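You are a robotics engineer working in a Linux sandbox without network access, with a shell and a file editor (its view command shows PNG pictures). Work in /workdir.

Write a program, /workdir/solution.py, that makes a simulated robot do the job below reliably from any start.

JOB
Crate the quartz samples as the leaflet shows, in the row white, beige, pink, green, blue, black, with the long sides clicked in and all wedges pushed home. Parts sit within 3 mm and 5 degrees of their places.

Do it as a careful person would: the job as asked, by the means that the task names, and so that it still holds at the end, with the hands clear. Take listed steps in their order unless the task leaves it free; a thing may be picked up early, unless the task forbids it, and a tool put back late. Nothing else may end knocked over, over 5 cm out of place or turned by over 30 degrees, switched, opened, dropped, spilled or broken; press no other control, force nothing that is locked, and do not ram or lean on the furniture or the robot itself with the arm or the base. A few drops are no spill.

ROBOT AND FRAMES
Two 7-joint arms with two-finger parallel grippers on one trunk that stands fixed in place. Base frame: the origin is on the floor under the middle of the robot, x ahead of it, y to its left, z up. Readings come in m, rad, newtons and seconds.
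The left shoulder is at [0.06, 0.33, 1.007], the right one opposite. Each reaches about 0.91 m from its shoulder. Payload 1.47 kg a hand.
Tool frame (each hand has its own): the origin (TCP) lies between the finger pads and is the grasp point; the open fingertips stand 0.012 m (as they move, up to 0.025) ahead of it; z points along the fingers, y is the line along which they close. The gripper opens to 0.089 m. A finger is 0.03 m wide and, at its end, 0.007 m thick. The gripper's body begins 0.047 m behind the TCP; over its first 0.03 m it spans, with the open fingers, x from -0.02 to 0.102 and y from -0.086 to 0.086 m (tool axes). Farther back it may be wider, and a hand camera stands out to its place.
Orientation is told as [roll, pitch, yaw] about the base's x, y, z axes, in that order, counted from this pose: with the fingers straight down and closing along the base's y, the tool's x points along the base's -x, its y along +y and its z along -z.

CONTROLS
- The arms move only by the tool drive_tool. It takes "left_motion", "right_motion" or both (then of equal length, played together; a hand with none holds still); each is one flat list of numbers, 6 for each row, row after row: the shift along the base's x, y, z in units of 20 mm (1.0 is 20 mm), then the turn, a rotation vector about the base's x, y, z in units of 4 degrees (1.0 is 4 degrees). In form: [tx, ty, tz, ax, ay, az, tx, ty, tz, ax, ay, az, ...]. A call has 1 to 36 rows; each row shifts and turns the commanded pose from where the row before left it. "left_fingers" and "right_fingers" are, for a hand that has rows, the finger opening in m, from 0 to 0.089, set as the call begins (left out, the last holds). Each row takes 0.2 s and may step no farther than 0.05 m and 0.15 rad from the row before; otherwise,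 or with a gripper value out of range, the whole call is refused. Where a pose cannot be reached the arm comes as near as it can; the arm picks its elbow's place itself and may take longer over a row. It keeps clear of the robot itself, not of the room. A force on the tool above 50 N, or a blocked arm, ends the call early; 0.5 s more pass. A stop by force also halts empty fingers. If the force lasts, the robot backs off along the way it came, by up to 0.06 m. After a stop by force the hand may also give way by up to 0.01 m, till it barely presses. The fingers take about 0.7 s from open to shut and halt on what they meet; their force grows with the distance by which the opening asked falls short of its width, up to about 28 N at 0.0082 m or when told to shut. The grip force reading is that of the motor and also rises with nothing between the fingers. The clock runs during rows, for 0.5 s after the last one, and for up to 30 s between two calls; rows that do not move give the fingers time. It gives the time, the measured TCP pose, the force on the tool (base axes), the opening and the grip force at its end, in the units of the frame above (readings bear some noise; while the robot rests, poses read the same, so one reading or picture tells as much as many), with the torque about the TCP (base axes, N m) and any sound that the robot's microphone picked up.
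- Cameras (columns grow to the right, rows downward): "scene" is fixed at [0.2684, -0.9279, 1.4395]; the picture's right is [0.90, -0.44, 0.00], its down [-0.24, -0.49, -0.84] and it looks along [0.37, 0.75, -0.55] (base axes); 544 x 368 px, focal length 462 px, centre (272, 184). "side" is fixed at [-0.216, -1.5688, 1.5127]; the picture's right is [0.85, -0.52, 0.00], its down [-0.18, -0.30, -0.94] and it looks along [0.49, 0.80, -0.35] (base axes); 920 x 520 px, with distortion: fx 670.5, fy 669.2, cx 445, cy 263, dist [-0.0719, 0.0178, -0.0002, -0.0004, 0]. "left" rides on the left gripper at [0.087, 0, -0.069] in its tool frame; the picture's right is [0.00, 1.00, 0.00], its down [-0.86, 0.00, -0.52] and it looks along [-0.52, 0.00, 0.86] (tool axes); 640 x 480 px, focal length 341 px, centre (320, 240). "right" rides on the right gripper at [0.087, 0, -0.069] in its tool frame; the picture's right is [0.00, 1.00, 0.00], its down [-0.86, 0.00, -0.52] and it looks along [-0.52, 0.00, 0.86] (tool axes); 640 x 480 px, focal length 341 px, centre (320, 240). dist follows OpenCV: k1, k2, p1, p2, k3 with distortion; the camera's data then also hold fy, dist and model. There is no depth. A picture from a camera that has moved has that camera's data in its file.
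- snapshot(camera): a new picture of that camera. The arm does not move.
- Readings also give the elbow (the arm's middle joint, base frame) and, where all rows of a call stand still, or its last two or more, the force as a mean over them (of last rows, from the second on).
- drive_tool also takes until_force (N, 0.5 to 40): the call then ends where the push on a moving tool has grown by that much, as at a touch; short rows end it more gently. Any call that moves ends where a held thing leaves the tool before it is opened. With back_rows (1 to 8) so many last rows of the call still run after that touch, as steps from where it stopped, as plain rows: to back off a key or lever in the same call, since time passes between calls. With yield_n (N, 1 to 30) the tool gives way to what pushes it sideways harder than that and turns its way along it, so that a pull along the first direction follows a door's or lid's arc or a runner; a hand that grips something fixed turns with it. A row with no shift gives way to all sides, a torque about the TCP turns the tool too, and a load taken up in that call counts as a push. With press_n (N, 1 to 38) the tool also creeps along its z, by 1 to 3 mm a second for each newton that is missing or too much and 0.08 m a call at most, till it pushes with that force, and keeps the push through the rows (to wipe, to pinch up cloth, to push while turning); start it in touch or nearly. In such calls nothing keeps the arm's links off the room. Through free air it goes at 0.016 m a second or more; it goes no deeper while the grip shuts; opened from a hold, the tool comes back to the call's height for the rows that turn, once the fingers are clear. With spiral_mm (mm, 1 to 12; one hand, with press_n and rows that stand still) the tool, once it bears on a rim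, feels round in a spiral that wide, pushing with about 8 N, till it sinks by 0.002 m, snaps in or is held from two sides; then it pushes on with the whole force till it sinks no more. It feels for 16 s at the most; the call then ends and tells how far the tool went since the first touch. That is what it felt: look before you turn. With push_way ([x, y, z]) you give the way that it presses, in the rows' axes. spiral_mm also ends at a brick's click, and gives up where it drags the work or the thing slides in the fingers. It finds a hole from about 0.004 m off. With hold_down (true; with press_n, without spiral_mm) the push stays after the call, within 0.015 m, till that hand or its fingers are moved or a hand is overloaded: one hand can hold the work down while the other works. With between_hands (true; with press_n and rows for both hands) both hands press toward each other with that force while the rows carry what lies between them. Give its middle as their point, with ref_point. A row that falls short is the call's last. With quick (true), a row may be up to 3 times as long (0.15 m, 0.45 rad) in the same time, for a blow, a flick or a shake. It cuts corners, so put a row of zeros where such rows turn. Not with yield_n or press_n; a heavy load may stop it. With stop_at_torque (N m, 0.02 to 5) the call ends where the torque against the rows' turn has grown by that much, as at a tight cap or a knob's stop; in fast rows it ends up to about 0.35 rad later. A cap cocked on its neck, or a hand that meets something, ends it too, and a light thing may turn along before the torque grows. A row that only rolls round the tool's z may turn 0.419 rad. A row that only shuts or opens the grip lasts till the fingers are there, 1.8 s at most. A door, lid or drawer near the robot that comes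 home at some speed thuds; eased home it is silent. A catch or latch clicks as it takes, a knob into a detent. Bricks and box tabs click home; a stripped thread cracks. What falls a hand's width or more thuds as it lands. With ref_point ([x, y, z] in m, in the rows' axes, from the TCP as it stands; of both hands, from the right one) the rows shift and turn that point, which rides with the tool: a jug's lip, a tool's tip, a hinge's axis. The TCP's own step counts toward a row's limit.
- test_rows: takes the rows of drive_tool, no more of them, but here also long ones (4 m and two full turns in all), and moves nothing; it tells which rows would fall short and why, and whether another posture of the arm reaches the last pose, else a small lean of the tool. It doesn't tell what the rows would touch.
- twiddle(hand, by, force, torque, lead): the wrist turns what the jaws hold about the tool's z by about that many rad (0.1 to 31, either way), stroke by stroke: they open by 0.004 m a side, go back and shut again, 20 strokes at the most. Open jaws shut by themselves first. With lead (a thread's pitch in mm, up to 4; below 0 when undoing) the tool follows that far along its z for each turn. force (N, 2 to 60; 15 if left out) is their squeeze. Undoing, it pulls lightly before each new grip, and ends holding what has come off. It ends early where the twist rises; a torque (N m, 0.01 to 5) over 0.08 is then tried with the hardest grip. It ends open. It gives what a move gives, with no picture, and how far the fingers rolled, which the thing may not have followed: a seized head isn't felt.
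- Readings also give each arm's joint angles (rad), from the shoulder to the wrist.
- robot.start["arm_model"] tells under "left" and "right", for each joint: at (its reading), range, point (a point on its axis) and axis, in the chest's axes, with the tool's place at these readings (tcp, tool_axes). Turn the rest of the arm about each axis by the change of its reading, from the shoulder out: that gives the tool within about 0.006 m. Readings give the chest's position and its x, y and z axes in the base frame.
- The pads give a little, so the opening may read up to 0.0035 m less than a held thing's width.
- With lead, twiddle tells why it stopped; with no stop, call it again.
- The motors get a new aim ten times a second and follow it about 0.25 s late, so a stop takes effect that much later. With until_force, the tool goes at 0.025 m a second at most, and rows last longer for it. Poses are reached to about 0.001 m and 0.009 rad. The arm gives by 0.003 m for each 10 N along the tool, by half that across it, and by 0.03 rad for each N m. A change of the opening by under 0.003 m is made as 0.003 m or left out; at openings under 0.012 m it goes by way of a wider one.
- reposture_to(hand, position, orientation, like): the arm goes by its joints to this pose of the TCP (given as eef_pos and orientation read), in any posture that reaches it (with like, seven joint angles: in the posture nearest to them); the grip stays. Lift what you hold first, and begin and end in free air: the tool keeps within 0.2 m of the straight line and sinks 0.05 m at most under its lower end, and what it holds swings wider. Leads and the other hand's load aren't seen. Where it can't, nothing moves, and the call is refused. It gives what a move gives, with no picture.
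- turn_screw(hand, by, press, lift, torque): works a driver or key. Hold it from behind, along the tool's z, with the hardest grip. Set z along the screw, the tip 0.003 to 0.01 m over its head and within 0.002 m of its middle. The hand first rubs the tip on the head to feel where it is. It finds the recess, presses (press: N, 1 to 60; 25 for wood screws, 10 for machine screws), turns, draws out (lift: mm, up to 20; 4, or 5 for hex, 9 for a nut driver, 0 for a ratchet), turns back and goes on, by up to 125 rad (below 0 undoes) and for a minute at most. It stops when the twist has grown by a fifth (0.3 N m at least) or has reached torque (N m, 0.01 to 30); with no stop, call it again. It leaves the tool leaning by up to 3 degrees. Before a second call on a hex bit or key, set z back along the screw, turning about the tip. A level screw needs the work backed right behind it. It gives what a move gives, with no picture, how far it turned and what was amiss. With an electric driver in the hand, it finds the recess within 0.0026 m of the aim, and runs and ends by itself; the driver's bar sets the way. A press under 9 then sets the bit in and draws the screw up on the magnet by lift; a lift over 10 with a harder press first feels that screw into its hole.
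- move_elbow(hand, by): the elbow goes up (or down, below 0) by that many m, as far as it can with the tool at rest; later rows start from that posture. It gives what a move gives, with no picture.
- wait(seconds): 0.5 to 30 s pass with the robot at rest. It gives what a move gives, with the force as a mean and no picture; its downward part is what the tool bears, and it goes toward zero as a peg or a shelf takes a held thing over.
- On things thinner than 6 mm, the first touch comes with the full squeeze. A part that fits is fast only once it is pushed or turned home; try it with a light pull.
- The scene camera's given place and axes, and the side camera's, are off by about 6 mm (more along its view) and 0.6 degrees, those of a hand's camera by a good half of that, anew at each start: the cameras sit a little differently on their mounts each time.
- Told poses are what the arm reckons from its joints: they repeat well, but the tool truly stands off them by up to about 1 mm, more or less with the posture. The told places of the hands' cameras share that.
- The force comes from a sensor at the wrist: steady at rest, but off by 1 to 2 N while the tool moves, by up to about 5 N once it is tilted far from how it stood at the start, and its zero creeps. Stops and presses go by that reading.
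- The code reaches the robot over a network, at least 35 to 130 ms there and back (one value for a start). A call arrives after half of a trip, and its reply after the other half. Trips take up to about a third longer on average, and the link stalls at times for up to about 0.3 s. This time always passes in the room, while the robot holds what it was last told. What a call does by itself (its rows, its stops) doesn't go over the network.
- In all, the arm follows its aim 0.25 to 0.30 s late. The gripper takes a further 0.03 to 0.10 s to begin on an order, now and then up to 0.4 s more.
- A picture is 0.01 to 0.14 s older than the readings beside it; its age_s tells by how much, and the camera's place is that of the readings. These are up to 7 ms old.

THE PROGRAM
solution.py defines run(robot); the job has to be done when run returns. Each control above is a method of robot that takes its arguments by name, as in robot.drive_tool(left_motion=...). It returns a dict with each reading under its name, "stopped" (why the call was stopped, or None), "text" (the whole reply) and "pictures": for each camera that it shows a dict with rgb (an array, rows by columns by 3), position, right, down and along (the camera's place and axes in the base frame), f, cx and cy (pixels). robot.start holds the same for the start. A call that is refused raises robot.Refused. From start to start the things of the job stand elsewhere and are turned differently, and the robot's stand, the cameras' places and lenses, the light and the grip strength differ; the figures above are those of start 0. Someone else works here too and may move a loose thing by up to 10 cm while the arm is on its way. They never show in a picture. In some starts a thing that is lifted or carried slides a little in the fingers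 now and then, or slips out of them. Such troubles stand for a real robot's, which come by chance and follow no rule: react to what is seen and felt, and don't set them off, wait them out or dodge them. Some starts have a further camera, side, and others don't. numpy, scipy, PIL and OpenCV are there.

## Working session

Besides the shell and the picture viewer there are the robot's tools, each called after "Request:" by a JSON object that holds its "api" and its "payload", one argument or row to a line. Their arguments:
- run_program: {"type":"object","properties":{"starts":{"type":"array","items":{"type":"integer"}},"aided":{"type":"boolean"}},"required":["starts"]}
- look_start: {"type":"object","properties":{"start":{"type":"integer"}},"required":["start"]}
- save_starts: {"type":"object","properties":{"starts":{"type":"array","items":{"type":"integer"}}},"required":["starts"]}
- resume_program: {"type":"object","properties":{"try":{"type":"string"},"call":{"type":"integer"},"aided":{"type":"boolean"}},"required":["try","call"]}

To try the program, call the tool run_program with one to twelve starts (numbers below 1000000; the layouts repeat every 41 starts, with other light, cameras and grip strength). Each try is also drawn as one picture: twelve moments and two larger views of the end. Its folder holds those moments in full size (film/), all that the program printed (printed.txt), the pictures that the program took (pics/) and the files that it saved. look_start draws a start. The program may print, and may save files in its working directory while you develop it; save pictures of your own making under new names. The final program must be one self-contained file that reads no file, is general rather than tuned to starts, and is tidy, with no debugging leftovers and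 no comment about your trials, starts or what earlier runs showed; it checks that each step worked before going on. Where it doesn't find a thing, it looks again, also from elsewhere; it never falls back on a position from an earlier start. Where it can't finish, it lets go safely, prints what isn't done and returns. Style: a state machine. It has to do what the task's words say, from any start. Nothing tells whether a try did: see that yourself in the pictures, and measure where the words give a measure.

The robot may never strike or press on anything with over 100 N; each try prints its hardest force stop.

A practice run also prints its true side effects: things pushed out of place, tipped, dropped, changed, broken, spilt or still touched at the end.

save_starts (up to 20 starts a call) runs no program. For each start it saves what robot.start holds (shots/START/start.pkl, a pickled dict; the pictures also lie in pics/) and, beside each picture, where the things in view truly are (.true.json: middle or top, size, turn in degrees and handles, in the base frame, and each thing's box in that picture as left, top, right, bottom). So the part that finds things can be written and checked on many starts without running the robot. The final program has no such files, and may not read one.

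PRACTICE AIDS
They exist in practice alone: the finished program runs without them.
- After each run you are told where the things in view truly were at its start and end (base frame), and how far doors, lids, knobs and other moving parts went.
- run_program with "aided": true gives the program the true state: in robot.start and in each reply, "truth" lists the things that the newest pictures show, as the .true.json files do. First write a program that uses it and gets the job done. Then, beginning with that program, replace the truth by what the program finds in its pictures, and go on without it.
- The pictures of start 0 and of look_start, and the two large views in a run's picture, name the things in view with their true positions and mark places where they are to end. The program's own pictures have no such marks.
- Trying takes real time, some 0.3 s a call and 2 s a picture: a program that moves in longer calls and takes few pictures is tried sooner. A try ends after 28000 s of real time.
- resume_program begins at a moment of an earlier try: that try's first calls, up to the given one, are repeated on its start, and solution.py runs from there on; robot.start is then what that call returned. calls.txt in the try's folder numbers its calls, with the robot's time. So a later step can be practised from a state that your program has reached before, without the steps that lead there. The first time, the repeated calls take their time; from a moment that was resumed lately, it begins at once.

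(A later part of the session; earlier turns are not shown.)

Request:
{"api": "run_program", "payload": {
  "starts": [452,463,470,481,489,497]
}}

```text
start 452: the program ran to its end; ended at 985 s after 399 calls; force stops 0; side effects: none; picture: runs/046_start452/film.png
truly, at the start (base frame, m): notched comb middle [0.45, 0.02, 0.766], turned -90.0 degrees; short crate end middle [0.512, 0.33, 0.798], turned 0.0 degrees; padded batten middle [0.65, 0.51, 0.747], turned 164.0 degrees; notched comb middle [0.494, 0.02, 0.766], turned -90.0 degrees; short crate end middle [0.688, 0.33, 0.798], turned 0.0 degrees; padded batten middle [0.787, 0.181, 0.747], turned 67.0 degrees; white quartz sample middle [0.625, -0.195, 0.786], turned -90.0 degrees; beige quartz sample middle [0.475, -0.195, 0.786], turned -90.0 degrees; pink quartz sample middle [0.725, -0.195, 0.786], turned -90.0 degrees; green quartz sample middle [0.525, -0.195, 0.786], turned -90.0 degrees; blue quartz sample middle [0.675, -0.195, 0.786], turned -90.0 degrees; black quartz sample middle [0.575, -0.195, 0.786], turned -90.0 degrees; slotted crate lid middle [0.613, -0.396, 0.753], turned -177.0 degrees; red crate wedge middle [0.41, -0.037, 0.75], turned 178.0 degrees; red crate wedge middle [0.657, 0.229, 0.75], turned 60.0 degrees; red crate wedge middle [0.502, 0.205, 0.75], turned -8.0 degrees
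truly, at the end (base frame, m): notched comb middle [0.599, 0.02, 0.785], turned -90.0 degrees; short crate end middle [0.625, 0.125, 0.828], turned 0.0 degrees; notched comb middle [0.651, 0.02, 0.785], turned -90.0 degrees; short crate end middle [0.625, -0.085, 0.828], turned 0.0 degrees; padded batten middle [0.652, 0.02, 0.872], turned -90.0 degrees; white quartz sample middle [0.626, 0.103, 0.824], turned 180.0 degrees; beige quartz sample middle [0.625, 0.069, 0.824], turned 0.0 degrees; pink quartz sample middle [0.626, 0.036, 0.824], turned -180.0 degrees; green quartz sample middle [0.626, 0.004, 0.824], turned 0.0 degrees; blue quartz sample middle [0.626, -0.029, 0.824], turned 0.0 degrees; black quartz sample middle [0.627, -0.063, 0.824], turned 0.0 degrees; slotted crate lid middle [0.625, 0.02, 0.894], turned -90.0 degrees; red crate wedge middle [0.679, -0.034, 0.899], turned 92.0 degrees; red crate wedge middle [0.679, 0.075, 0.899], turned 91.0 degrees; red crate wedge middle [0.571, -0.035, 0.899], turned -90.0 degrees; red crate wedge middle [0.571, 0.075, 0.899], turned -90.0 degrees
Trouble in approach: the wedge isn't seen where it was
The samples are crated.

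start 463: the program ran to its end; ended at 1156 s after 457 calls; force stops 0; side effects: none; picture: runs/046_start463/film.png
truly, at the start (base frame, m): notched comb middle [0.45, -0.03, 0.766], turned -90.0 degrees; short crate end middle [0.512, 0.28, 0.798], turned 0.0 degrees; padded batten middle [0.651, 0.236, 0.747], turned 0.0 degrees; notched comb middle [0.494, -0.03, 0.766], turned -90.0 degrees; short crate end middle [0.688, 0.28, 0.798], turned 0.0 degrees; padded batten middle [0.844, 0.078, 0.747], turned -66.0 degrees; white quartz sample middle [0.625, -0.245, 0.786], turned -90.0 degrees; beige quartz sample middle [0.475, -0.245, 0.786], turned -90.0 degrees; pink quartz sample middle [0.725, -0.245, 0.786], turned -90.0 degrees; green quartz sample middle [0.525, -0.245, 0.786], turned -90.0 degrees; blue quartz sample middle [0.675, -0.245, 0.786], turned -90.0 degrees; black quartz sample middle [0.575, -0.245, 0.786], turned -90.0 degrees; slotted crate lid middle [0.643, -0.427, 0.753], turned -166.0 degrees; red crate wedge middle [0.443, 0.171, 0.75], turned -2.0 degrees; red crate wedge middle [0.649, 0.148, 0.75], turned 83.0 degrees; red crate wedge middle [0.417, -0.183, 0.75], turned 81.0 degrees
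truly, at the end (base frame, m): notched comb middle [0.599, -0.03, 0.785], turned -90.0 degrees; short crate end middle [0.625, 0.075, 0.828], turned 0.0 degrees; padded batten middle [0.599, -0.03, 0.872], turned 90.0 degrees; notched comb middle [0.651, -0.03, 0.785], turned -90.0 degrees; short crate end middle [0.625, -0.134, 0.828], turned 0.0 degrees; padded batten middle [0.651, -0.03, 0.872], turned 90.0 degrees; white quartz sample middle [0.626, 0.053, 0.824], turned 180.0 degrees; beige quartz sample middle [0.626, 0.019, 0.824], turned -180.0 degrees; pink quartz sample middle [0.625, -0.013, 0.824], turned 0.0 degrees; green quartz sample middle [0.625, -0.046, 0.824], turned 180.0 degrees; blue quartz sample middle [0.625, -0.079, 0.824], turned 180.0 degrees; black quartz sample middle [0.625, -0.112, 0.824], turned -180.0 degrees; slotted crate lid middle [0.624, -0.029, 0.894], turned -90.0 degrees; red crate wedge middle [0.571, -0.084, 0.899], turned -90.0 degrees; red crate wedge middle [0.571, 0.025, 0.899], turned -90.0 degrees; red crate wedge middle [0.679, 0.026, 0.899], turned 90.0 degrees
Trouble in carry: stopped on the way: stopped in row 9 (right hand): the held thing left the tool; the commanded pose is now the measured one
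The samples are crated.

start 470: the program ran to its end; ended at 1056 s after 436 calls; force stops 0; side effects: none; picture: runs/046_start470/film.png
truly, at the start (base frame, m): notched comb middle [0.5, -0.031, 0.766], turned -89.0 degrees; short crate end middle [0.562, 0.28, 0.798], turned 0.0 degrees; padded batten middle [0.876, 0.055, 0.747], turned -32.0 degrees; notched comb middle [0.544, -0.03, 0.766], turned -90.0 degrees; short crate end middle [0.738, 0.28, 0.798], turned 0.0 degrees; padded batten middle [0.631, 0.21, 0.747], turned 3.0 degrees; white quartz sample middle [0.675, -0.245, 0.786], turned -90.0 degrees; beige quartz sample middle [0.525, -0.245, 0.786], turned -90.0 degrees; pink quartz sample middle [0.775, -0.245, 0.786], turned -90.0 degrees; green quartz sample middle [0.575, -0.245, 0.786], turned -90.0 degrees; blue quartz sample middle [0.725, -0.245, 0.786], turned -90.0 degrees; black quartz sample middle [0.625, -0.245, 0.786], turned -90.0 degrees; slotted crate lid middle [0.646, -0.499, 0.753], turned -9.0 degrees; red crate wedge middle [0.662, 0.158, 0.75], turned -115.0 degrees; red crate wedge middle [0.741, 0.158, 0.75], turned -89.0 degrees; red crate wedge middle [0.577, 0.152, 0.75], turned 128.0 degrees
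truly, at the end (base frame, m): notched comb middle [0.649, -0.03, 0.785], turned -90.0 degrees; short crate end middle [0.675, 0.074, 0.828], turned 0.0 degrees; padded batten middle [0.65, -0.031, 0.872], turned 90.0 degrees; notched comb middle [0.701, -0.03, 0.785], turned -90.0 degrees; short crate end middle [0.675, -0.135, 0.828], turned 0.0 degrees; padded batten middle [0.702, -0.03, 0.872], turned -90.0 degrees; white quartz sample middle [0.676, 0.053, 0.824], turned 180.0 degrees; beige quartz sample middle [0.676, 0.019, 0.824], turned 180.0 degrees; pink quartz sample middle [0.676, -0.013, 0.824], turned -180.0 degrees; green quartz sample middle [0.679, -0.046, 0.824], turned -180.0 degrees; blue quartz sample middle [0.677, -0.079, 0.824], turned 180.0 degrees; black quartz sample middle [0.676, -0.112, 0.824], turned 0.0 degrees; slotted crate lid middle [0.676, -0.029, 0.894], turned 90.0 degrees; red crate wedge middle [0.621, 0.025, 0.899], turned -90.0 degrees; red crate wedge middle [0.621, -0.085, 0.899], turned -90.0 degrees; red crate wedge middle [0.729, -0.085, 0.899], turned 90.0 degrees
The samples are crated.

start 481: the program ran to its end; ended at 990 s after 401 calls; force stops 0; side effects: none; picture: runs/046_start481/film.png
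truly, at the start (base frame, m): notched comb middle [0.5, 0.02, 0.766], turned -90.0 degrees; short crate end middle [0.562, 0.33, 0.798], turned 0.0 degrees; padded batten middle [0.69, 0.524, 0.747], turned -144.0 degrees; notched comb middle [0.544, 0.02, 0.766], turned -90.0 degrees; short crate end middle [0.738, 0.33, 0.798], turned 0.0 degrees; padded batten middle [0.636, 0.206, 0.747], turned -11.0 degrees; white quartz sample middle [0.675, -0.195, 0.786], turned -90.0 degrees; beige quartz sample middle [0.525, -0.195, 0.786], turned -90.0 degrees; pink quartz sample middle [0.775, -0.195, 0.786], turned -90.0 degrees; green quartz sample middle [0.575, -0.195, 0.786], turned -90.0 degrees; blue quartz sample middle [0.725, -0.195, 0.786], turned -90.0 degrees; black quartz sample middle [0.625, -0.195, 0.786], turned -90.0 degrees; slotted crate lid middle [0.638, -0.433, 0.753], turned -10.0 degrees; red crate wedge middle [0.487, 0.268, 0.75], turned -170.0 degrees; red crate wedge middle [0.595, 0.28, 0.75], turned 159.0 degrees; red crate wedge middle [0.474, 0.178, 0.75], turned -29.0 degrees
truly, at the end (base frame, m): notched comb middle [0.649, 0.021, 0.785], turned 90.0 degrees; short crate end middle [0.675, 0.125, 0.828], turned 0.0 degrees; notched comb middle [0.701, 0.021, 0.785], turned 90.0 degrees; short crate end middle [0.675, -0.084, 0.828], turned 0.0 degrees; padded batten middle [0.649, 0.02, 0.872], turned 90.0 degrees; white quartz sample middle [0.676, 0.104, 0.824], turned 180.0 degrees; beige quartz sample middle [0.676, 0.07, 0.824], turned 0.0 degrees; pink quartz sample middle [0.676, 0.037, 0.824], turned -180.0 degrees; green quartz sample middle [0.676, 0.004, 0.824], turned 0.0 degrees; blue quartz sample middle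 [0.676, -0.029, 0.824], turned 180.0 degrees; black quartz sample middle [0.676, -0.062, 0.824], turned -180.0 degrees; slotted crate lid middle [0.675, 0.021, 0.894], turned 90.0 degrees; red crate wedge middle [0.621, -0.035, 0.899], turned -91.0 degrees; red crate wedge middle [0.729, -0.034, 0.899], turned 90.0 degrees; red crate wedge middle [0.729, 0.076, 0.899], turned 90.0 degrees; red crate wedge middle [0.621, 0.075, 0.899], turned -90.0 degrees
The samples are crated.

start 489: the program ran to its end; ended at 1106 s after 450 calls; force stops 0; side effects: none; picture: runs/046_start489/film.png
truly, at the start (base frame, m): notched comb middle [0.5, -0.03, 0.766], turned -90.0 degrees; short crate end middle [0.562, 0.28, 0.798], turned 0.0 degrees; padded batten middle [0.778, 0.239, 0.747], turned 2.0 degrees; notched comb middle [0.544, -0.03, 0.766], turned -90.0 degrees; short crate end middle [0.738, 0.28, 0.798], turned 0.0 degrees; padded batten middle [0.849, 0.175, 0.747], turned 15.0 degrees; white quartz sample middle [0.675, -0.245, 0.786], turned -90.0 degrees; beige quartz sample middle [0.525, -0.245, 0.786], turned -90.0 degrees; pink quartz sample middle [0.775, -0.245, 0.786], turned -90.0 degrees; green quartz sample middle [0.575, -0.245, 0.786], turned -90.0 degrees; blue quartz sample middle [0.725, -0.245, 0.786], turned -90.0 degrees; black quartz sample middle [0.625, -0.245, 0.786], turned -90.0 degrees; slotted crate lid middle [0.624, -0.481, 0.753], turned 163.0 degrees; red crate wedge middle [0.86, 0.015, 0.75], turned -39.0 degrees; red crate wedge middle [0.502, 0.158, 0.75], turned -51.0 degrees; red crate wedge middle [0.526, 0.222, 0.75], turned -42.0 degrees
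truly, at the end (base frame, m): notched comb middle [0.649, -0.03, 0.785], turned -90.0 degrees; short crate end middle [0.675, 0.075, 0.828], turned 0.0 degrees; padded batten middle [0.701, -0.03, 0.872], turned -90.0 degrees; notched comb middle [0.701, -0.03, 0.785], turned -90.0 degrees; short crate end middle [0.675, -0.135, 0.828], turned 0.0 degrees; padded batten middle [0.649, -0.03, 0.872], turned -90.0 degrees; white quartz sample middle [0.676, 0.053, 0.824], turned 180.0 degrees; beige quartz sample middle [0.677, 0.02, 0.824], turned 180.0 degrees; pink quartz sample middle [0.675, -0.013, 0.824], turned 180.0 degrees; green quartz sample middle [0.676, -0.046, 0.824], turned 180.0 degrees; blue quartz sample middle [0.677, -0.079, 0.824], turned 180.0 degrees; black quartz sample middle [0.675, -0.112, 0.824], turned -1.0 degrees; slotted crate lid middle [0.674, -0.03, 0.894], turned -90.0 degrees; red crate wedge middle [0.729, 0.025, 0.899], turned 90.0 degrees; red crate wedge middle [0.621, -0.084, 0.899], turned -90.0 degrees; red crate wedge middle [0.621, 0.024, 0.899], turned -89.0 degrees
Trouble in grip: the fingers met something on their way to the wedge
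The samples are crated.

start 497: the program ran to its end; ended at 1280 s after 506 calls; force stops 0; side effects: none; picture: runs/046_start497/film.png
truly, at the start (base frame, m): notched comb middle [0.4, 0.07, 0.766], turned -90.0 degrees; short crate end middle [0.462, 0.38, 0.798], turned 0.0 degrees; padded batten middle [0.557, 0.273, 0.747], turned 180.0 degrees; notched comb middle [0.444, 0.07, 0.766], turned -90.0 degrees; short crate end middle [0.638, 0.38, 0.798], turned 0.0 degrees; padded batten middle [0.802, 0.234, 0.747], turned 71.0 degrees; white quartz sample middle [0.575, -0.145, 0.786], turned -90.0 degrees; beige quartz sample middle [0.425, -0.145, 0.786], turned -90.0 degrees; pink quartz sample middle [0.675, -0.145, 0.786], turned -90.0 degrees; green quartz sample middle [0.475, -0.145, 0.786], turned -90.0 degrees; blue quartz sample middle [0.625, -0.145, 0.786], turned -90.0 degrees; black quartz sample middle [0.525, -0.145, 0.786], turned -90.0 degrees; slotted crate lid middle [0.523, -0.323, 0.753], turned 175.0 degrees; red crate wedge middle [0.714, 0.183, 0.75], turned -180.0 degrees; red crate wedge middle [0.374, 0.213, 0.75], turned -171.0 degrees; red crate wedge middle [0.571, 0.545, 0.75], turned -49.0 degrees
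truly, at the end (base frame, m): notched comb middle [0.549, 0.07, 0.785], turned -90.0 degrees; short crate end middle [0.575, 0.174, 0.828], turned 0.0 degrees; padded batten middle [0.601, 0.069, 0.872], turned 90.0 degrees; notched comb middle [0.601, 0.07, 0.785], turned -90.0 degrees; short crate end middle [0.575, -0.035, 0.828], turned 0.0 degrees; padded batten middle [0.549, 0.07, 0.872], turned -90.0 degrees; white quartz sample middle [0.576, 0.152, 0.824], turned 0.0 degrees; beige quartz sample middle [0.575, 0.12, 0.824], turned 0.0 degrees; pink quartz sample middle [0.576, 0.087, 0.824], turned -180.0 degrees; green quartz sample middle [0.575, 0.054, 0.824], turned -180.0 degrees; blue quartz sample middle [0.577, 0.02, 0.824], turned 180.0 degrees; black quartz sample middle [0.576, -0.013, 0.824], turned 180.0 degrees; slotted crate lid middle [0.574, 0.071, 0.894], turned -90.0 degrees; red crate wedge middle [0.521, 0.126, 0.899], turned -90.0 degrees; red crate wedge middle [0.629, 0.016, 0.899], turned 90.0 degrees; red crate wedge middle [0.521, 0.015, 0.899], turned -90.0 degrees
Trouble in grip: the sample has left the fingers
Trouble in grip: the sample has left the fingers
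Trouble in grip: the long side has left the fingers
Trouble in grip: the end has left the fingers
The samples are crated.
```

```bash
cd /workdir; ls runs | tail -8; ls runs/046_start470; cat runs/046_start470/printed.txt | head -40
```

```text
044_start446
045_start446
046_start452
046_start463
046_start470
046_start481
046_start489
046_start497
calls.txt
film
film.png
pics
printed.txt
solution.py
The samples are crated.
```

View /workdir/runs/046_start470/film.png

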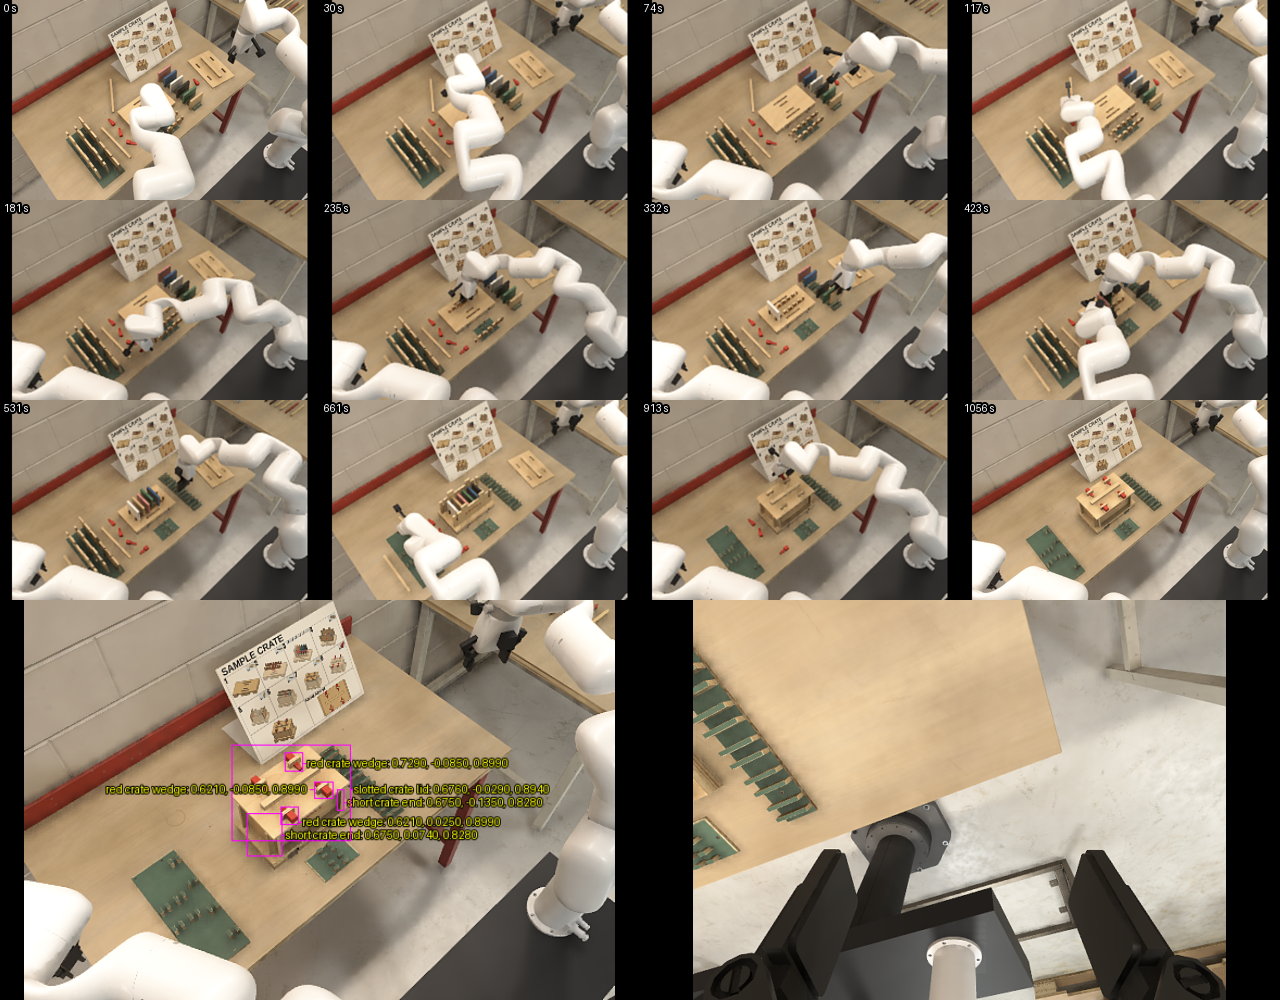

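```bash
cd /workdir; cat src/h_job.py
```

```text
# --------------------------------------------------------------------------
# Moving about and looking
# --------------------------------------------------------------------------

class Trouble(Exception):
    """A step did not work."""


class NoWay(Trouble):
    """There is no free way to a pose; nothing has moved."""


class Worker:
    """Both arms, their cameras, and the scene that they move in."""

    def __init__(self, robot):
        self.robot = robot
        self.arms = left, right = Arm(robot, "left"), Arm(robot, "right")
        left.partner, right.partner = right, left
        self.scene = None

    def picture(self, arm, data):
        blinds = [finger_boxes(arm.width).grown(2 * MM).at(arm.pose), arm.partner.boxes()]
        return Picture(data, arm, Boxes.joined(blinds))

    def look(self, arm):
        picture = self.picture(arm, self.robot.snapshot(camera=arm.name)["pictures"][arm.name])
        arm.agree_with(picture)
        return picture

    def obstacles(self, arm):
        return Boxes.joined([self.scene.obstacles(arm.held), arm.partner.boxes().grown(0.02)])

    def route(self, arm, goal, width, rounds):
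        """A free way for the hand and for what it holds, even if that slides down on the way."""
        hand = [hand_boxes(round(width, 3))]
        for sag in (0, arm.held.kind.hover * MM - Router.MARGIN) if arm.held else ():
            hand.append(arm.held.kind.shape.boxes.at(inverse(arm.pose) @ shifted(arm.held_pose(), -sag * UP)))
        return Router(arm, Boxes.joined(hand), self.obstacles(arm), arm.pose, goal).find(rounds)

    def travel(self, arm, goal, fingers=None, rounds=400):
        """Go to a pose; the fingers narrow before the hand leaves, and widen when it has arrived."""
        arm.raise_elbow()
        narrow = fingers is not None and bool(fingers < arm.width - 3 * MM)
        poses = self.route(arm, goal, fingers if narrow else arm.width, rounds)
        if poses is None:
            raise NoWay("there is no free way")
        if not arm.follow([arm.pose] * 2 * narrow + poses, rest=1, fingers=fingers if narrow else None):
            raise Trouble(f"stopped on the way: {arm.stopped}")
        arm.fell_short = not arm.is_at(goal, 6 * MM)
        if arm.fell_short:
            raise Trouble("the arm fell short")
        if fingers is not None and fingers > arm.width + 2 * MM:
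            arm.rest(2, fingers=fingers)

    def straighten(self, arm):
        """Rise clear of things and take up the easy posture again."""
        arm.fell_short = False
        arm.nudge(np.r_[0.04 * unit(arm.shoulder - arm.pose[:3, 3])[:2], max(1.1 - arm.pose[2, 3], 0)], pace=0.015)
        arm.reposture(shifted(arm.parking, 0.08 * UP))

    def park(self, arm):
        if not arm.is_at(arm.parking, 0.03):
            self.travel(arm, arm.parking)
        if arm.is_twisted():
            arm.reposture(arm.parking)

    def take_turn(self, arm):
        """Get the other arm out of the way, unless it holds something out, and this one into a good posture."""
        if not arm.partner.held:
            self.park(arm.partner)
        if arm.is_twisted():
            self.park(arm)

    def views(self, arm, target, distances, asides=(0, -22, 22)):
        """Free tool poses from which the arm's camera sees a target, the steepest and easiest first."""
        obstacles, solids = self.obstacles(arm), self.scene.solids().grown(-2 * MM)
        views = [view for view in viewpoints(arm, target, distances, asides)
                 if arm.boxes(view, hand_boxes(WIDE_OPEN)).clearance(obstacles) > 0.012]
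        return sorted(views, key=lambda view: slope_of_view(view, target) + 0.3 * abs(arm.roll(view))
                      + solids.hide((view @ CAMERA_IN_TOOL)[:3, 3], target[None], 0.02)[0])

    def look_at(self, target, distances, count=1, arm=None):
        """Pictures of a target from as different sides as the nearer arm can manage."""
        arm = arm or min(self.arms, key=lambda arm: np.linalg.norm(arm.shoulder - target))
        self.take_turn(arm)
        views = self.views(arm, target, distances)
        views = views[:1] + [view for view in views[1:] if slope_of_view(view, target) < 42 * DEG]
        chosen = views[:1]
        for _ in range(min(count, len(views)) - 1):
            chosen.append(max(views, key=lambda view: min(np.linalg.norm(view[:3, :3] - c[:3, :3]) for c in chosen)))
        pictures = []
        for view in sorted(chosen, key=lambda view: arm.roll(view) * np.sign(-arm.roll(arm.pose))):
            with contextlib.suppress(NoWay):
                self.travel(arm, view, WIDE_OPEN)
                pictures.append(self.look(arm))
        return pictures

    def look_across(self, holder):
        """A picture, face on, of what one hand holds, by the other hand; none if that can't get there."""
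        arm, part = holder.partner, holder.held
        points = apply(part.pose, part.kind.shape.points)
        screens = Boxes.joined([self.scene.solids(part), holder.boxes()])

        def worth(view):
            eye = (view @ CAMERA_IN_TOOL)[:3, 3]
            facing = min(abs(unit(eye - part.middle) @ holder.pose[:3, 1]), 0.8)
            return facing * np.mean(~screens.hide(eye, points)) / np.linalg.norm(eye - part.middle) ** 0.5

        views = self.views(arm, part.middle, (0.22, 0.28, 0.35), (0, -22, 22, -45, 45))
        for view in sorted(views, key=worth, reverse=True)[:6]:
            with contextlib.suppress(NoWay):
                self.travel(arm, view, WIDE_OPEN, 30)
                break
        else:
            return []
        picture = self.look(arm)
        self.park(arm)
        return [picture]

    def move_crate(self, pose):
        self.scene.move_crate(pose)

    def follow_crate(self, pictures):
        """Bring the crate's pose up to date; tell whether the pictures leave it without doubt."""
        fit = self.scene.fit_crate(pictures)
        self.debug("crate", pictures, None, self.scene.crate, fit)  # DEV
        if fit.count > 60 and fit.share > 0.42:
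            self.move_crate(fit.pose)
        return fit.count <= 60 or fit.share > 0.42

    def line_up(self, picture):
        """Take out the small difference between the hands' cameras, so that a picture agrees on where the crate is."""
        fit = self.scene.fit_crate([picture])
        self.debug("crate across", [picture], None, self.scene.crate, fit)  # DEV
        if fit.count > 60 and fit.share > 0.42:
            if distance_between(fit.pose, self.scene.crate) < 3.5 * MM:
                picture.told = self.scene.crate @ inverse(fit.pose) @ picture.told
            else:
                self.move_crate(fit.pose)

    def refit(self, part, pictures, slack, spans=(10, 6, 4, 2.5, 1.5, 1.5)):
        """Fit a part near where it should be; a batten's long edges match even if it has slid far along them."""
        shape, solids = part.kind.shape, self.scene.solids(part)
        fit = fit_edges(shape, part.pose, pictures, solids, slack, spans)
        if part.kind is BATTEN and len(pictures) > 1:
            slid = fit_along(shape, fit.pose, pictures, solids, slack)
            fit = slid if slid.share > fit.share + 0.03 else fit
        self.debug("part", pictures, part, part.pose, fit)  # DEV
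        return fit

    def debug(self, *args):  # DEV
        pass  # DEV


# --------------------------------------------------------------------------
# The job, as a state machine: each state does its step and returns the next state
# --------------------------------------------------------------------------

SURVEY = [((-70, 160), (140, 130), (120, 430), (-70, 450)), ((-70, -140), (150, -130), (20, -430))]
WHOLE_BENCH = (0, 0, 0.34, 0.64)
TRIES = 12                 # for each seat
PECKS = [(0, 0), (0, 0.7), (0, -0.7), (1, 0), (-1, 0), (0, 1.5), (0, -1.5),    # mm along and across a seat
         (0.9, 0.9), (-0.9, -0.9), (0.9, -0.9), (-0.9, 0.9), (2.4, 0), (-2.4, 0)]
WEDGE_WAY = [(-WEDGE.sunk_in - 3, 2.5, 0.004), (-18, 0.8, 0.003),               # mm along and above a seat, and pace
             (-4, 0.2, 0.003), (3.5, 0, 0.001)]


class Job(Worker):
    def __init__(self, robot):
        super().__init__(robot)
        self.seats = leaflet_steps()
        self.plan = None
        self.pictures = []
        self.last_seen = None      # where to begin a search
        self.searches = 0
        self.shaken = False        # something has gone wrong since the crate was last looked over

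    def waiting(self):
        """The seats that are next in the leaflet's order and take like parts."""
        seats = [seat for seat in self.seats if not seat.part]
        return [seat for seat in seats if (seat.kind, seat.colour) == (seats[0].kind, seats[0].colour)]

    def step(self):
        """The seat against which troubles count."""
        return (self.waiting() or self.seats[-1:])[0]

    def run(self, state=None):
        state = state or self.get_ready
        while state:
            try:
                state = state()
            except Exception as trouble:    # whatever went wrong, the hands have to end up free
                print(f"Trouble in {state.__name__}: {trouble}")
                print(*([] if isinstance(trouble, Trouble) else ["Traceback " + __import__("traceback").format_exc()[-330:]]))  # DEV
                print("   ^", self.robot.n)  # DEV
                self.step().tries += 1
                if self.plan:
                    self.plan.grip.cost += 1.5
                state = None if state == self.finish else self.finish if self.step().tries > TRIES + 2 else self.recover
        undone = ", ".join(str(seat) for seat in self.seats if not seat.part)
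        print(f"Not done: {undone}." if undone else "The samples are crated.")

    # ---- getting to know the bench

    def get_ready(self):
        """Find the base in the first pictures, or else from above the bench."""
        station = find_base([self.picture(arm, self.robot.start["pictures"][arm.name]) for arm in self.arms])
        for arm in self.arms:
            arm.reposture(arm.parking)
        near, _, right, left, top = BASE_REGION
        for y in (0, left / 2, right / 2):
            if station is None:
                self.scene = Scene(frame((near + 0.25, y, top)), np.eye(4), [])
                station = find_base(self.look_at(self.scene.at(50, 0, 0), (0.36, 0.42), 2))
        self.scene = None if station is None else Scene(station, station, [])
        if not self.scene:
            raise Trouble("the base doesn't show")
        return self.calibrate

    def calibrate(self):
        """Find how each camera sits on its mount, and make both arms agree on where the base is."""
        scene, stations, self.pictures = self.scene, [], []
        for arm, spots in zip(self.arms, SURVEY):
            pictures = self.look_at(scene.at(0, 0, 0), (0.23, 0.29), 5, arm)
            stations.append(calibrate(arm, pictures, scene.station))
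            if stations[-1] is None:
                raise Trouble("the base doesn't show well enough")
            scene.station = scene.crate = stations[0]
            shift = stations[0][:3, 3] - stations[-1][:3, 3] - arm.bias
            arm.bias = arm.bias + shift
            arm.shift_readings(shift)
            for x, y in spots:
                pictures += self.look_at(scene.at(x, y, BENCH_Z), (0.36, 0.42), 1, arm)
            self.pictures += pictures
        return self.survey

    def survey(self):
        scene, pictures = self.scene, self.pictures
        scene.leaflet = find_leaflet(pictures, scene.station)
        find_laid_out(scene, pictures, scene.region(*WHOLE_BENCH))
        name_colours(scene, pictures)
        scene.surveyed, self.pictures = True, []
        return self.search if any(map(scene.missing, KIT)) else self.go_on()

    def clear_the_way(self):
        """Bring nearer now what would be out of reach, or hemmed in, once the crate stands."""
        for kind in FETCHING_HOLDS:
            later = self.scene.foreseen(self.seats, kind)
            seats = [seat for seat in self.seats if seat.kind is kind]
            parts = [part for part in self.scene.parts if part.kind is kind]
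            plans = [plan for plan in match_up(later, self.arms, parts, seats) if plan.cost < AWKWARD]
            parts = [part for part in parts if all(plan.part is not part for plan in plans)]
            for part, seat in zip(parts, [seat for seat in seats if all(plan.seat is not seat for plan in plans)]):
                self.plan = None if part.fetched else plan_fetching(self.scene, later, self.arms, part, seat)
                if self.plan:
                    return self.approach
        return self.choose

    # ---- one part after the other

    def go_on(self):
        if self.step().tries >= TRIES:
            return self.finish
        if self.last_seen is not None or 0 < self.searches < 3:
            return self.search
        if any(part.astray for part in self.scene.parts):
            return self.rescue
        if self.shaken or not self.waiting():
            return self.inspect
        return self.choose if self.seats[0].part else self.clear_the_way

    def choose(self):
        """Plan the leaflet's next step."""
        seats = self.waiting()
        parts = [part for part in self.scene.parts if not part.seated and seats[0].takes(part)]
        if not parts:
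            return self.search
        plans = match_up(self.scene, self.arms, parts, seats)
        if not plans and seats[0].kind in FETCHING_HOLDS:
            plans = (plan_fetching(self.scene, self.scene, self.arms, part, seats[0]) for part in parts)
        self.plan = next(filter(None, plans), None)
        if not self.plan:
            parts[0].astray = True
            return self.rescue
        return self.approach

    def look_before_pick(self):
        """Go to where the hand starts to come in; give a picture from there, and the part's fit to it."""
        plan = self.plan
        self.travel(plan.arm, shifted(plan.pick, plan.run_up), plan.opening)
        pictures = [self.look(plan.arm)]
        return pictures, self.refit(plan.part, pictures, slack_of(plan.part, 4, 4))

    def approach(self):
        """Bring the hand close to the part and see exactly where it is; from above as well, if its ends don't show."""
        plan = self.plan
        arm, part = plan.arm, plan.part
        self.take_turn(arm)
        pictures, fit = self.look_before_pick()
        if fit.share > 0.4 and not (fit.is_sure(0) or part.astray):
            earlier, from_above = fit, self.look_at(part.middle, (0.22, 0.28), 2, arm)
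            pictures, fit = self.look_before_pick()
            if fit.share > earlier.share - 0.12:    # else it has been moved since
                pictures += from_above
                fit = self.refit(part, pictures, slack_of(part, 4, 4))
        if part.sunk and not part.astray and fit.share < 0.6:
            fit = fit_along(part.kind.shape, part.pose, pictures, self.scene.solids(part), slack_of(part, 3, 3))
< truncated lines 310-360 >
...llow([taken], pace=0.005, until_force=30)
            self.back_off(f"the {part.kind.name} doesn't come free")
        part.sunk, part.misses = 0, 0
        return self.carry

    def move_crate(self, pose):
        if self.plan and self.plan.seat:
            change = pose @ inverse(self.scene.crate)
            self.plan.goal, self.plan.entry = change @ self.plan.goal, change[:3, :3] @ self.plan.entry
        super().move_crate(pose)

    def see_hold(self, arm, in_doubt=False):
        """Look where the crate is and how the part sits in the hand.

        A hand's own camera sees its part edge on; if that may have slid, the other hand has a look.
        """
        self.check_hold(arm)
        part, pictures = arm.held, [self.look(arm)]
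        part.pose = arm.held_pose()
        self.follow_crate(pictures)

        def fits(margin):
            kept, slid = fit_in_hand(part.kind, part.pose, arm.grasp, pictures, self.scene.solids(part))
            apart = distance_between(kept.pose @ arm.grasp, slid.pose @ arm.grasp)
            return (slid, True) if apart > margin and slid.share > kept.share + 0.06 else (kept, False)

        fit, has_slid = fits(1.8 * MM)
        in_doubt = in_doubt or globals().get("ALWAYS")  # DEV
        if in_doubt or has_slid or fit.share < 0.4:
            pictures = self.look_across(arm) + pictures
            if len(pictures) == 1:
                return
            self.line_up(pictures[0])
            fit, has_slid = fits(1.3 * MM)
            print("   SLID" if has_slid else "      kept", self.robot.n, self.plan.seat)  # DEV
        self.debug("part", pictures, part, part.pose, fit)  # DEV
        if fit.share > 0.4:
            part.pose, arm.grasp = fit.pose, inverse(fit.pose) @ arm.pose

    def carry(self):
        """Bring the part before its place."""
        plan = self.plan
        arm, part = plan.arm, plan.part
        self.travel(arm, shifted(plan.goal, plan.entry) @ arm.grasp)
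        if plan.seat or part.astray:
            self.see_hold(arm, in_doubt=part.astray)
        if plan.handing:
            return self.hand_over
        if np.linalg.norm(step_between(arm.held_pose(), shifted(plan.goal, plan.entry))[0]) > 15 * MM:
            self.travel(arm, shifted(plan.goal, plan.entry) @ arm.grasp)
        return self.put_down if not plan.seat else self.push_in if part.kind is WEDGE else self.lower

    def level_axes(self):
        """Along the place, across it and up."""
        return frame(rotvec=(0, 0, yaw_of(self.plan.goal)))[:3, :3]

    def hold_at(self, along, across, height):
        """The tool's pose with the held part so many mm off its place."""
        return shifted(self.plan.goal, self.level_axes() @ (along, across, height) * MM) @ self.plan.arm.grasp

    def off_place(self):
        """By how many mm the held part is off its place: along, across and above it."""
        arm = self.plan.arm
        self.check_hold(arm)
        print("   at", np.round(offset_from(self.plan.goal, arm.held_pose()) / np.repeat([MM, DEG], 3), 1))  # DEV
        return step_between(self.plan.goal, arm.held_pose())[0] @ self.level_axes() / MM

    def press(self, forces, is_done):
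        """Press the held part down harder and harder, giving way to the sides, till that has done its work."""
        arm = self.plan.arm
        for force in forces:
            if not is_done():
                arm.rest(8, press_n=force, yield_n=2, push_way=[0, 0, -1])
                self.off_place()  # DEV
        arm.rest(4, press_n=2, yield_n=2, push_way=[0, 0, -1])

    def sink(self, enough):
        """Lower the part to within so many mm of its place.

        Where it bears on a rim, lift it and try a little aside; where it has engaged but binds, press it on.
        """
        arm, kind = self.plan.arm, self.plan.part.kind
        rim = self.plan.entry[2] / MM - kind.hover
        for aside in PECKS:
            arm.follow([self.hold_at(*aside, rim + 8), self.hold_at(*aside, -4)], pace=0.004, until_force=6)
            if self.off_place()[2] > enough and aside in PECKS[::7]:
                self.see_hold(arm, in_doubt=True)
            if self.plan.seat and 1.2 < self.off_place()[2] < kind.binds:
                self.press((10, 14, 18, 22, 26, 30), lambda: self.off_place()[2] < 0.5)
            height = self.off_place()[2]
            if height <= enough:
                return
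            print("peck", self.robot.n, self.plan.seat, round(height, 1))  # DEV
            rim = min(rim, height)
            arm.nudge(8 * MM * UP, pace=0.004)
        raise Trouble(f"the {kind.name} doesn't go in")

    def put_down(self):
        """Set the part down on the bench, or in a stand."""
        plan = self.plan
        part = plan.part
        self.sink(8)
        self.let_go(plan.arm, min(plan.grip.span + 0.01, plan.opening))
        part.pose, part.fetched = shifted(plan.goal, (part.pose - plan.goal)[:3, 3] * (1, 1, 0)), not part.astray
        take_stock(part, self.scene)
        fit = self.refit(part, [self.look(plan.arm)], slack_of(part, 8, 15))
        if fit.share > 0.4:
            part.pose = fit.pose
        return self.go_on()

    def lower(self):
        self.sink(self.plan.part.kind.proud)
        return self.click_in if self.plan.part.kind is SIDE else self.release

    def click_in(self):
        """Press a long side down till it is heard to snap in."""
        arm = self.plan.arm
        self.press((16, 24, 31, 38, 38), lambda: arm.snapped)
        if not arm.snapped:
            raise Trouble(f"the {self.plan.seat} doesn't click in")
        return self.release

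    def push_in(self):
        """Slide a wedge through its lug till its head meets the lug; more would only shove the crate."""
        arm = self.plan.arm
        for _ in range(3):
            for along, height, pace in WEDGE_WAY:
                if not arm.follow([self.hold_at(along, 0, height)], pace=pace, until_force=6):
                    break
            if abs(self.off_place()[0]) > 1.5:
                self.see_hold(arm, in_doubt=True)
            if self.off_place()[0] > -1.5:
                return self.release
            self.withdraw()
        raise Trouble(f"the {self.plan.seat} doesn't go home")

    def let_go(self, arm, opening):
        """Open the fingers and back away from the part."""
        part = arm.held
        part.pose, arm.held = arm.held_pose(), None
        arm.rest(3, fingers=opening)
        obstacles = [self.scene.obstacles(None if part.astray else part), arm.partner.boxes()]
        way = way_out(arm, arm.pose, opening, Boxes.joined(obstacles))[0]
        arm.nudge(0.03 * UP if way is None else way, pace=0.012, rest=1)

    def release(self):
        plan = self.plan
        self.let_go(plan.arm, plan.grip.width + 0.006)
        plan.part.pose, plan.part.seated, plan.part.astray = plan.goal, True, False
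        plan.seat.part = plan.part
        return self.check

    def sits_well(self, part, pictures, within=2.3 * MM):
        fit = self.refit(part, pictures, (3, 1, 1, 1, 1, 2), (8, 5, 3, 2, 1.5, 1.5))
        middle = frame(part.kind.shape.middle)
        miss = offset_from(part.pose @ middle, fit.pose @ middle)
        return (fit.is_sure(0.4) and np.linalg.norm(miss[:3]) < within and miss[2] < 1.4 * MM
                and np.linalg.norm(miss[3:]) < 4 * DEG)

    def check(self):
        """See that the part sits in its place, from above as well if the first picture leaves a doubt."""
        arm, seat = self.plan.arm, self.plan.seat
        pictures = [self.look(arm)]
        if not (self.follow_crate(pictures) and self.sits_well(seat.part, pictures)):
            print("second look", self.robot.n, seat)  # DEV
            pictures = self.look_at(seat.part.middle, (0.22, 0.28), 2, arm)
            self.follow_crate(pictures)
            if seat.kind is not SIDE and not self.sits_well(seat.part, pictures):
                self.unseat(seat, pictures)
        self.searches = 0
        return self.go_on()

    def inspect(self):
        """Look over the loose parts that lie open in the crate: after a trouble, and at the end."""
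        filled = [seat for seat in self.seats if seat.part and seat.kind in (SAMPLE, BATTEN, LID, WEDGE)]
        seats = [seat for seat in filled if seat.kind is filled[-1].kind]
        if seats:
            pictures = self.look_at(np.mean([seat.part.middle for seat in seats], 0), (0.22, 0.28), 3)
            self.follow_crate(pictures)
            for seat in seats:
                if not self.sits_well(seat.part, pictures, 2.8 * MM):
                    self.unseat(seat, pictures)
        self.shaken = False
        return self.go_on() if self.waiting() else self.finish

    # ---- when things go wrong

    def check_hold(self, arm):
        if arm.has_dropped():
            raise Trouble(f"the {arm.held.kind.name} has left the fingers")

    def lose(self, part):
        self.scene.parts.remove(part)
        self.last_seen = part.middle

    def unseat(self, seat, pictures):
        """Find where a part that is off its place sits, so that it can be taken up again."""
        part, seat.part = seat.part, None
        fit = fit_along(part.kind.shape, part.pose, pictures, self.scene.solids(part), (3, 2, 3, 2, 2, 4))
        part.pose, part.seated = fit.pose, False
        take_stock(part, self.scene)
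        if not fit.is_sure():
            self.lose(part)
        raise Trouble(f"the {seat} isn't in its place")

    def recover(self):
        """Get the hands free, so that the step can be tried anew."""
        if not (self.scene and self.scene.surveyed):
            return self.calibrate if self.scene else self.get_ready
        self.shaken = True
        for arm in self.arms:
            if arm.held and arm.has_dropped():
                arm.held.pose = arm.held_pose()
                self.lose(arm.held)
                arm.held = None
                arm.nudge(0.06 * UP, pace=0.012, until_force=10)
            if arm.held and arm is self.plan.arm:
                self.withdraw()
            if arm.fell_short:
                self.straighten(arm)
        return self.put_away if any(arm.held for arm in self.arms) else self.go_on()

    def withdraw(self):
        """Draw the held part out of its seat, if it is there."""
        plan = self.plan
        along, across, height = self.off_place()
        back, _, up = plan.entry @ self.level_axes() / MM
        if back - 8 < along < 8 and abs(across) < 8 and -8 < height < up:
            plan.arm.follow([self.hold_at(min(along, back), across, z) for z in (height, up)], pace=0.008)

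    def put_away(self):
        """Find a place for a part that a hand holds and can't seat."""
        arm = next(arm for arm in self.arms if arm.held)
        part, width = arm.held, arm.width + 2 * MM
        part.pose, part.astray = arm.held_pose(), True
        self.park(arm.partner)
        self.see_hold(arm, in_doubt=True)
        holding = Plan(arm, part, Grip(arm.grasp, width, 0, np.eye(4), width), 0, width + 0.006)
        plan = easiest([(0, holding)], ways_on(self.scene, self.arms, part, []))
        if not plan:
            raise Trouble(f"there is no place for the {part.kind.name}")
        self.plan = plan
        return self.carry

    def search(self):
        """Look for what has gone astray: round where it was last seen, else all over the bench."""
        scene = self.scene
        self.searches += 1
        if self.searches > 5:
            return self.finish
        distances = ((0.36, 0.44), (0.27, 0.33))[self.searches % 2]
        if self.last_seen is not None:
            x, y, z = apply(inverse(scene.station), self.last_seen) / MM
            target, region = scene.at(x, y, (z + 2 * BENCH_Z) / 3), scene.region(x, y, 0.22, 0.22)
            near, far = sorted(self.arms, key=lambda arm: np.linalg.norm(arm.shoulder - target))
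            pictures = self.look_at(target, distances, 4, near) + self.look_at(target, distances, 2, far)
        else:
            pictures = [picture for arm, spots in zip(self.arms, SURVEY) for x, y in spots
                        for picture in self.look_at(scene.at(x, y, BENCH_Z), distances, 2, arm)]
            region = scene.region(*WHOLE_BENCH)
        self.follow_crate(pictures)
        forget_moved(scene, pictures)
        for kind in filter(scene.missing, KIT):
            seats = [seat for seat in self.seats if not seat.part]
            find_anywhere(kind, scene, pictures, region, seats, FOUND - 0.02 * (self.searches - 1))
        name_colours(scene, pictures)
        if not any(map(scene.missing, KIT)):
            self.searches = 0
        if self.searches != 1:
            self.last_seen = None
        return self.go_on()

    def seats_for(self, part):
        return [seat for seat in self.waiting() if seat.takes(part)]

    def rescue(self):
        """Plan how a part that has fallen is taken up again, or else shoved to where it can be."""
        scene = self.scene
        part = next(part for part in scene.parts if part.astray)
        self.step().tries += 1
        self.plan = (part.misses > 1 and plan_shoving(scene, self.arms, part)
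                     or plan_rescue(scene, self.arms, part, self.seats_for(part))
                     or plan_shoving(scene, self.arms, part))
        if not self.plan:
            self.lose(part)
            raise Trouble(f"there is no way to take up the {part.kind.name}")
        return self.approach

    def hand_over(self):
        """Plan how the other hand takes the part that is held out."""
        giver, part = self.plan.arm, self.plan.part
        obstacles = Boxes.joined([self.scene.obstacles(part), giver.boxes().grown(HANDS_APART - 3 * MM)])
        takings = list(ways_to_take([giver.partner], part, upright_grips(part.kind), obstacles))
        plan = easiest(takings, upright_aims(self.scene, part, self.seats_for(part)))
        if not plan:
            raise Trouble(f"the other hand can't take the {part.kind.name}")
        self.plan = plan
        return self.approach

    def shove(self):
        """Push a part along with the fingertips; it is then looked for anew."""
        plan = self.plan
        arm, back = plan.arm, unit(plan.entry)
        arm.rest(3, fingers=0)
        self.close_in()
        arm.nudge(-plan.entry - 5 * MM * back, pace=0.005, until_force=6)
        plan.part.pose = arm.pose @ inverse(plan.grip.pose)
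        self.lose(plan.part)
        arm.follow([shifted(arm.pose, 6 * MM * back + share * plan.run_up) for share in (0, 1.5)], pace=0.01)
        return self.search

    def finish(self):
        """Set down what a hand may still hold, and take the hands away."""
        for arm in self.arms:
            if arm.held:
                arm.nudge((self.scene.bench - arm.pose[2, 3]) * UP, pace=0.005, until_force=3)
                self.let_go(arm, arm.width + 0.01)
        for arm in self.arms if self.scene else ():
            self.park(arm)


def run(robot):
    Job(robot).run()
```

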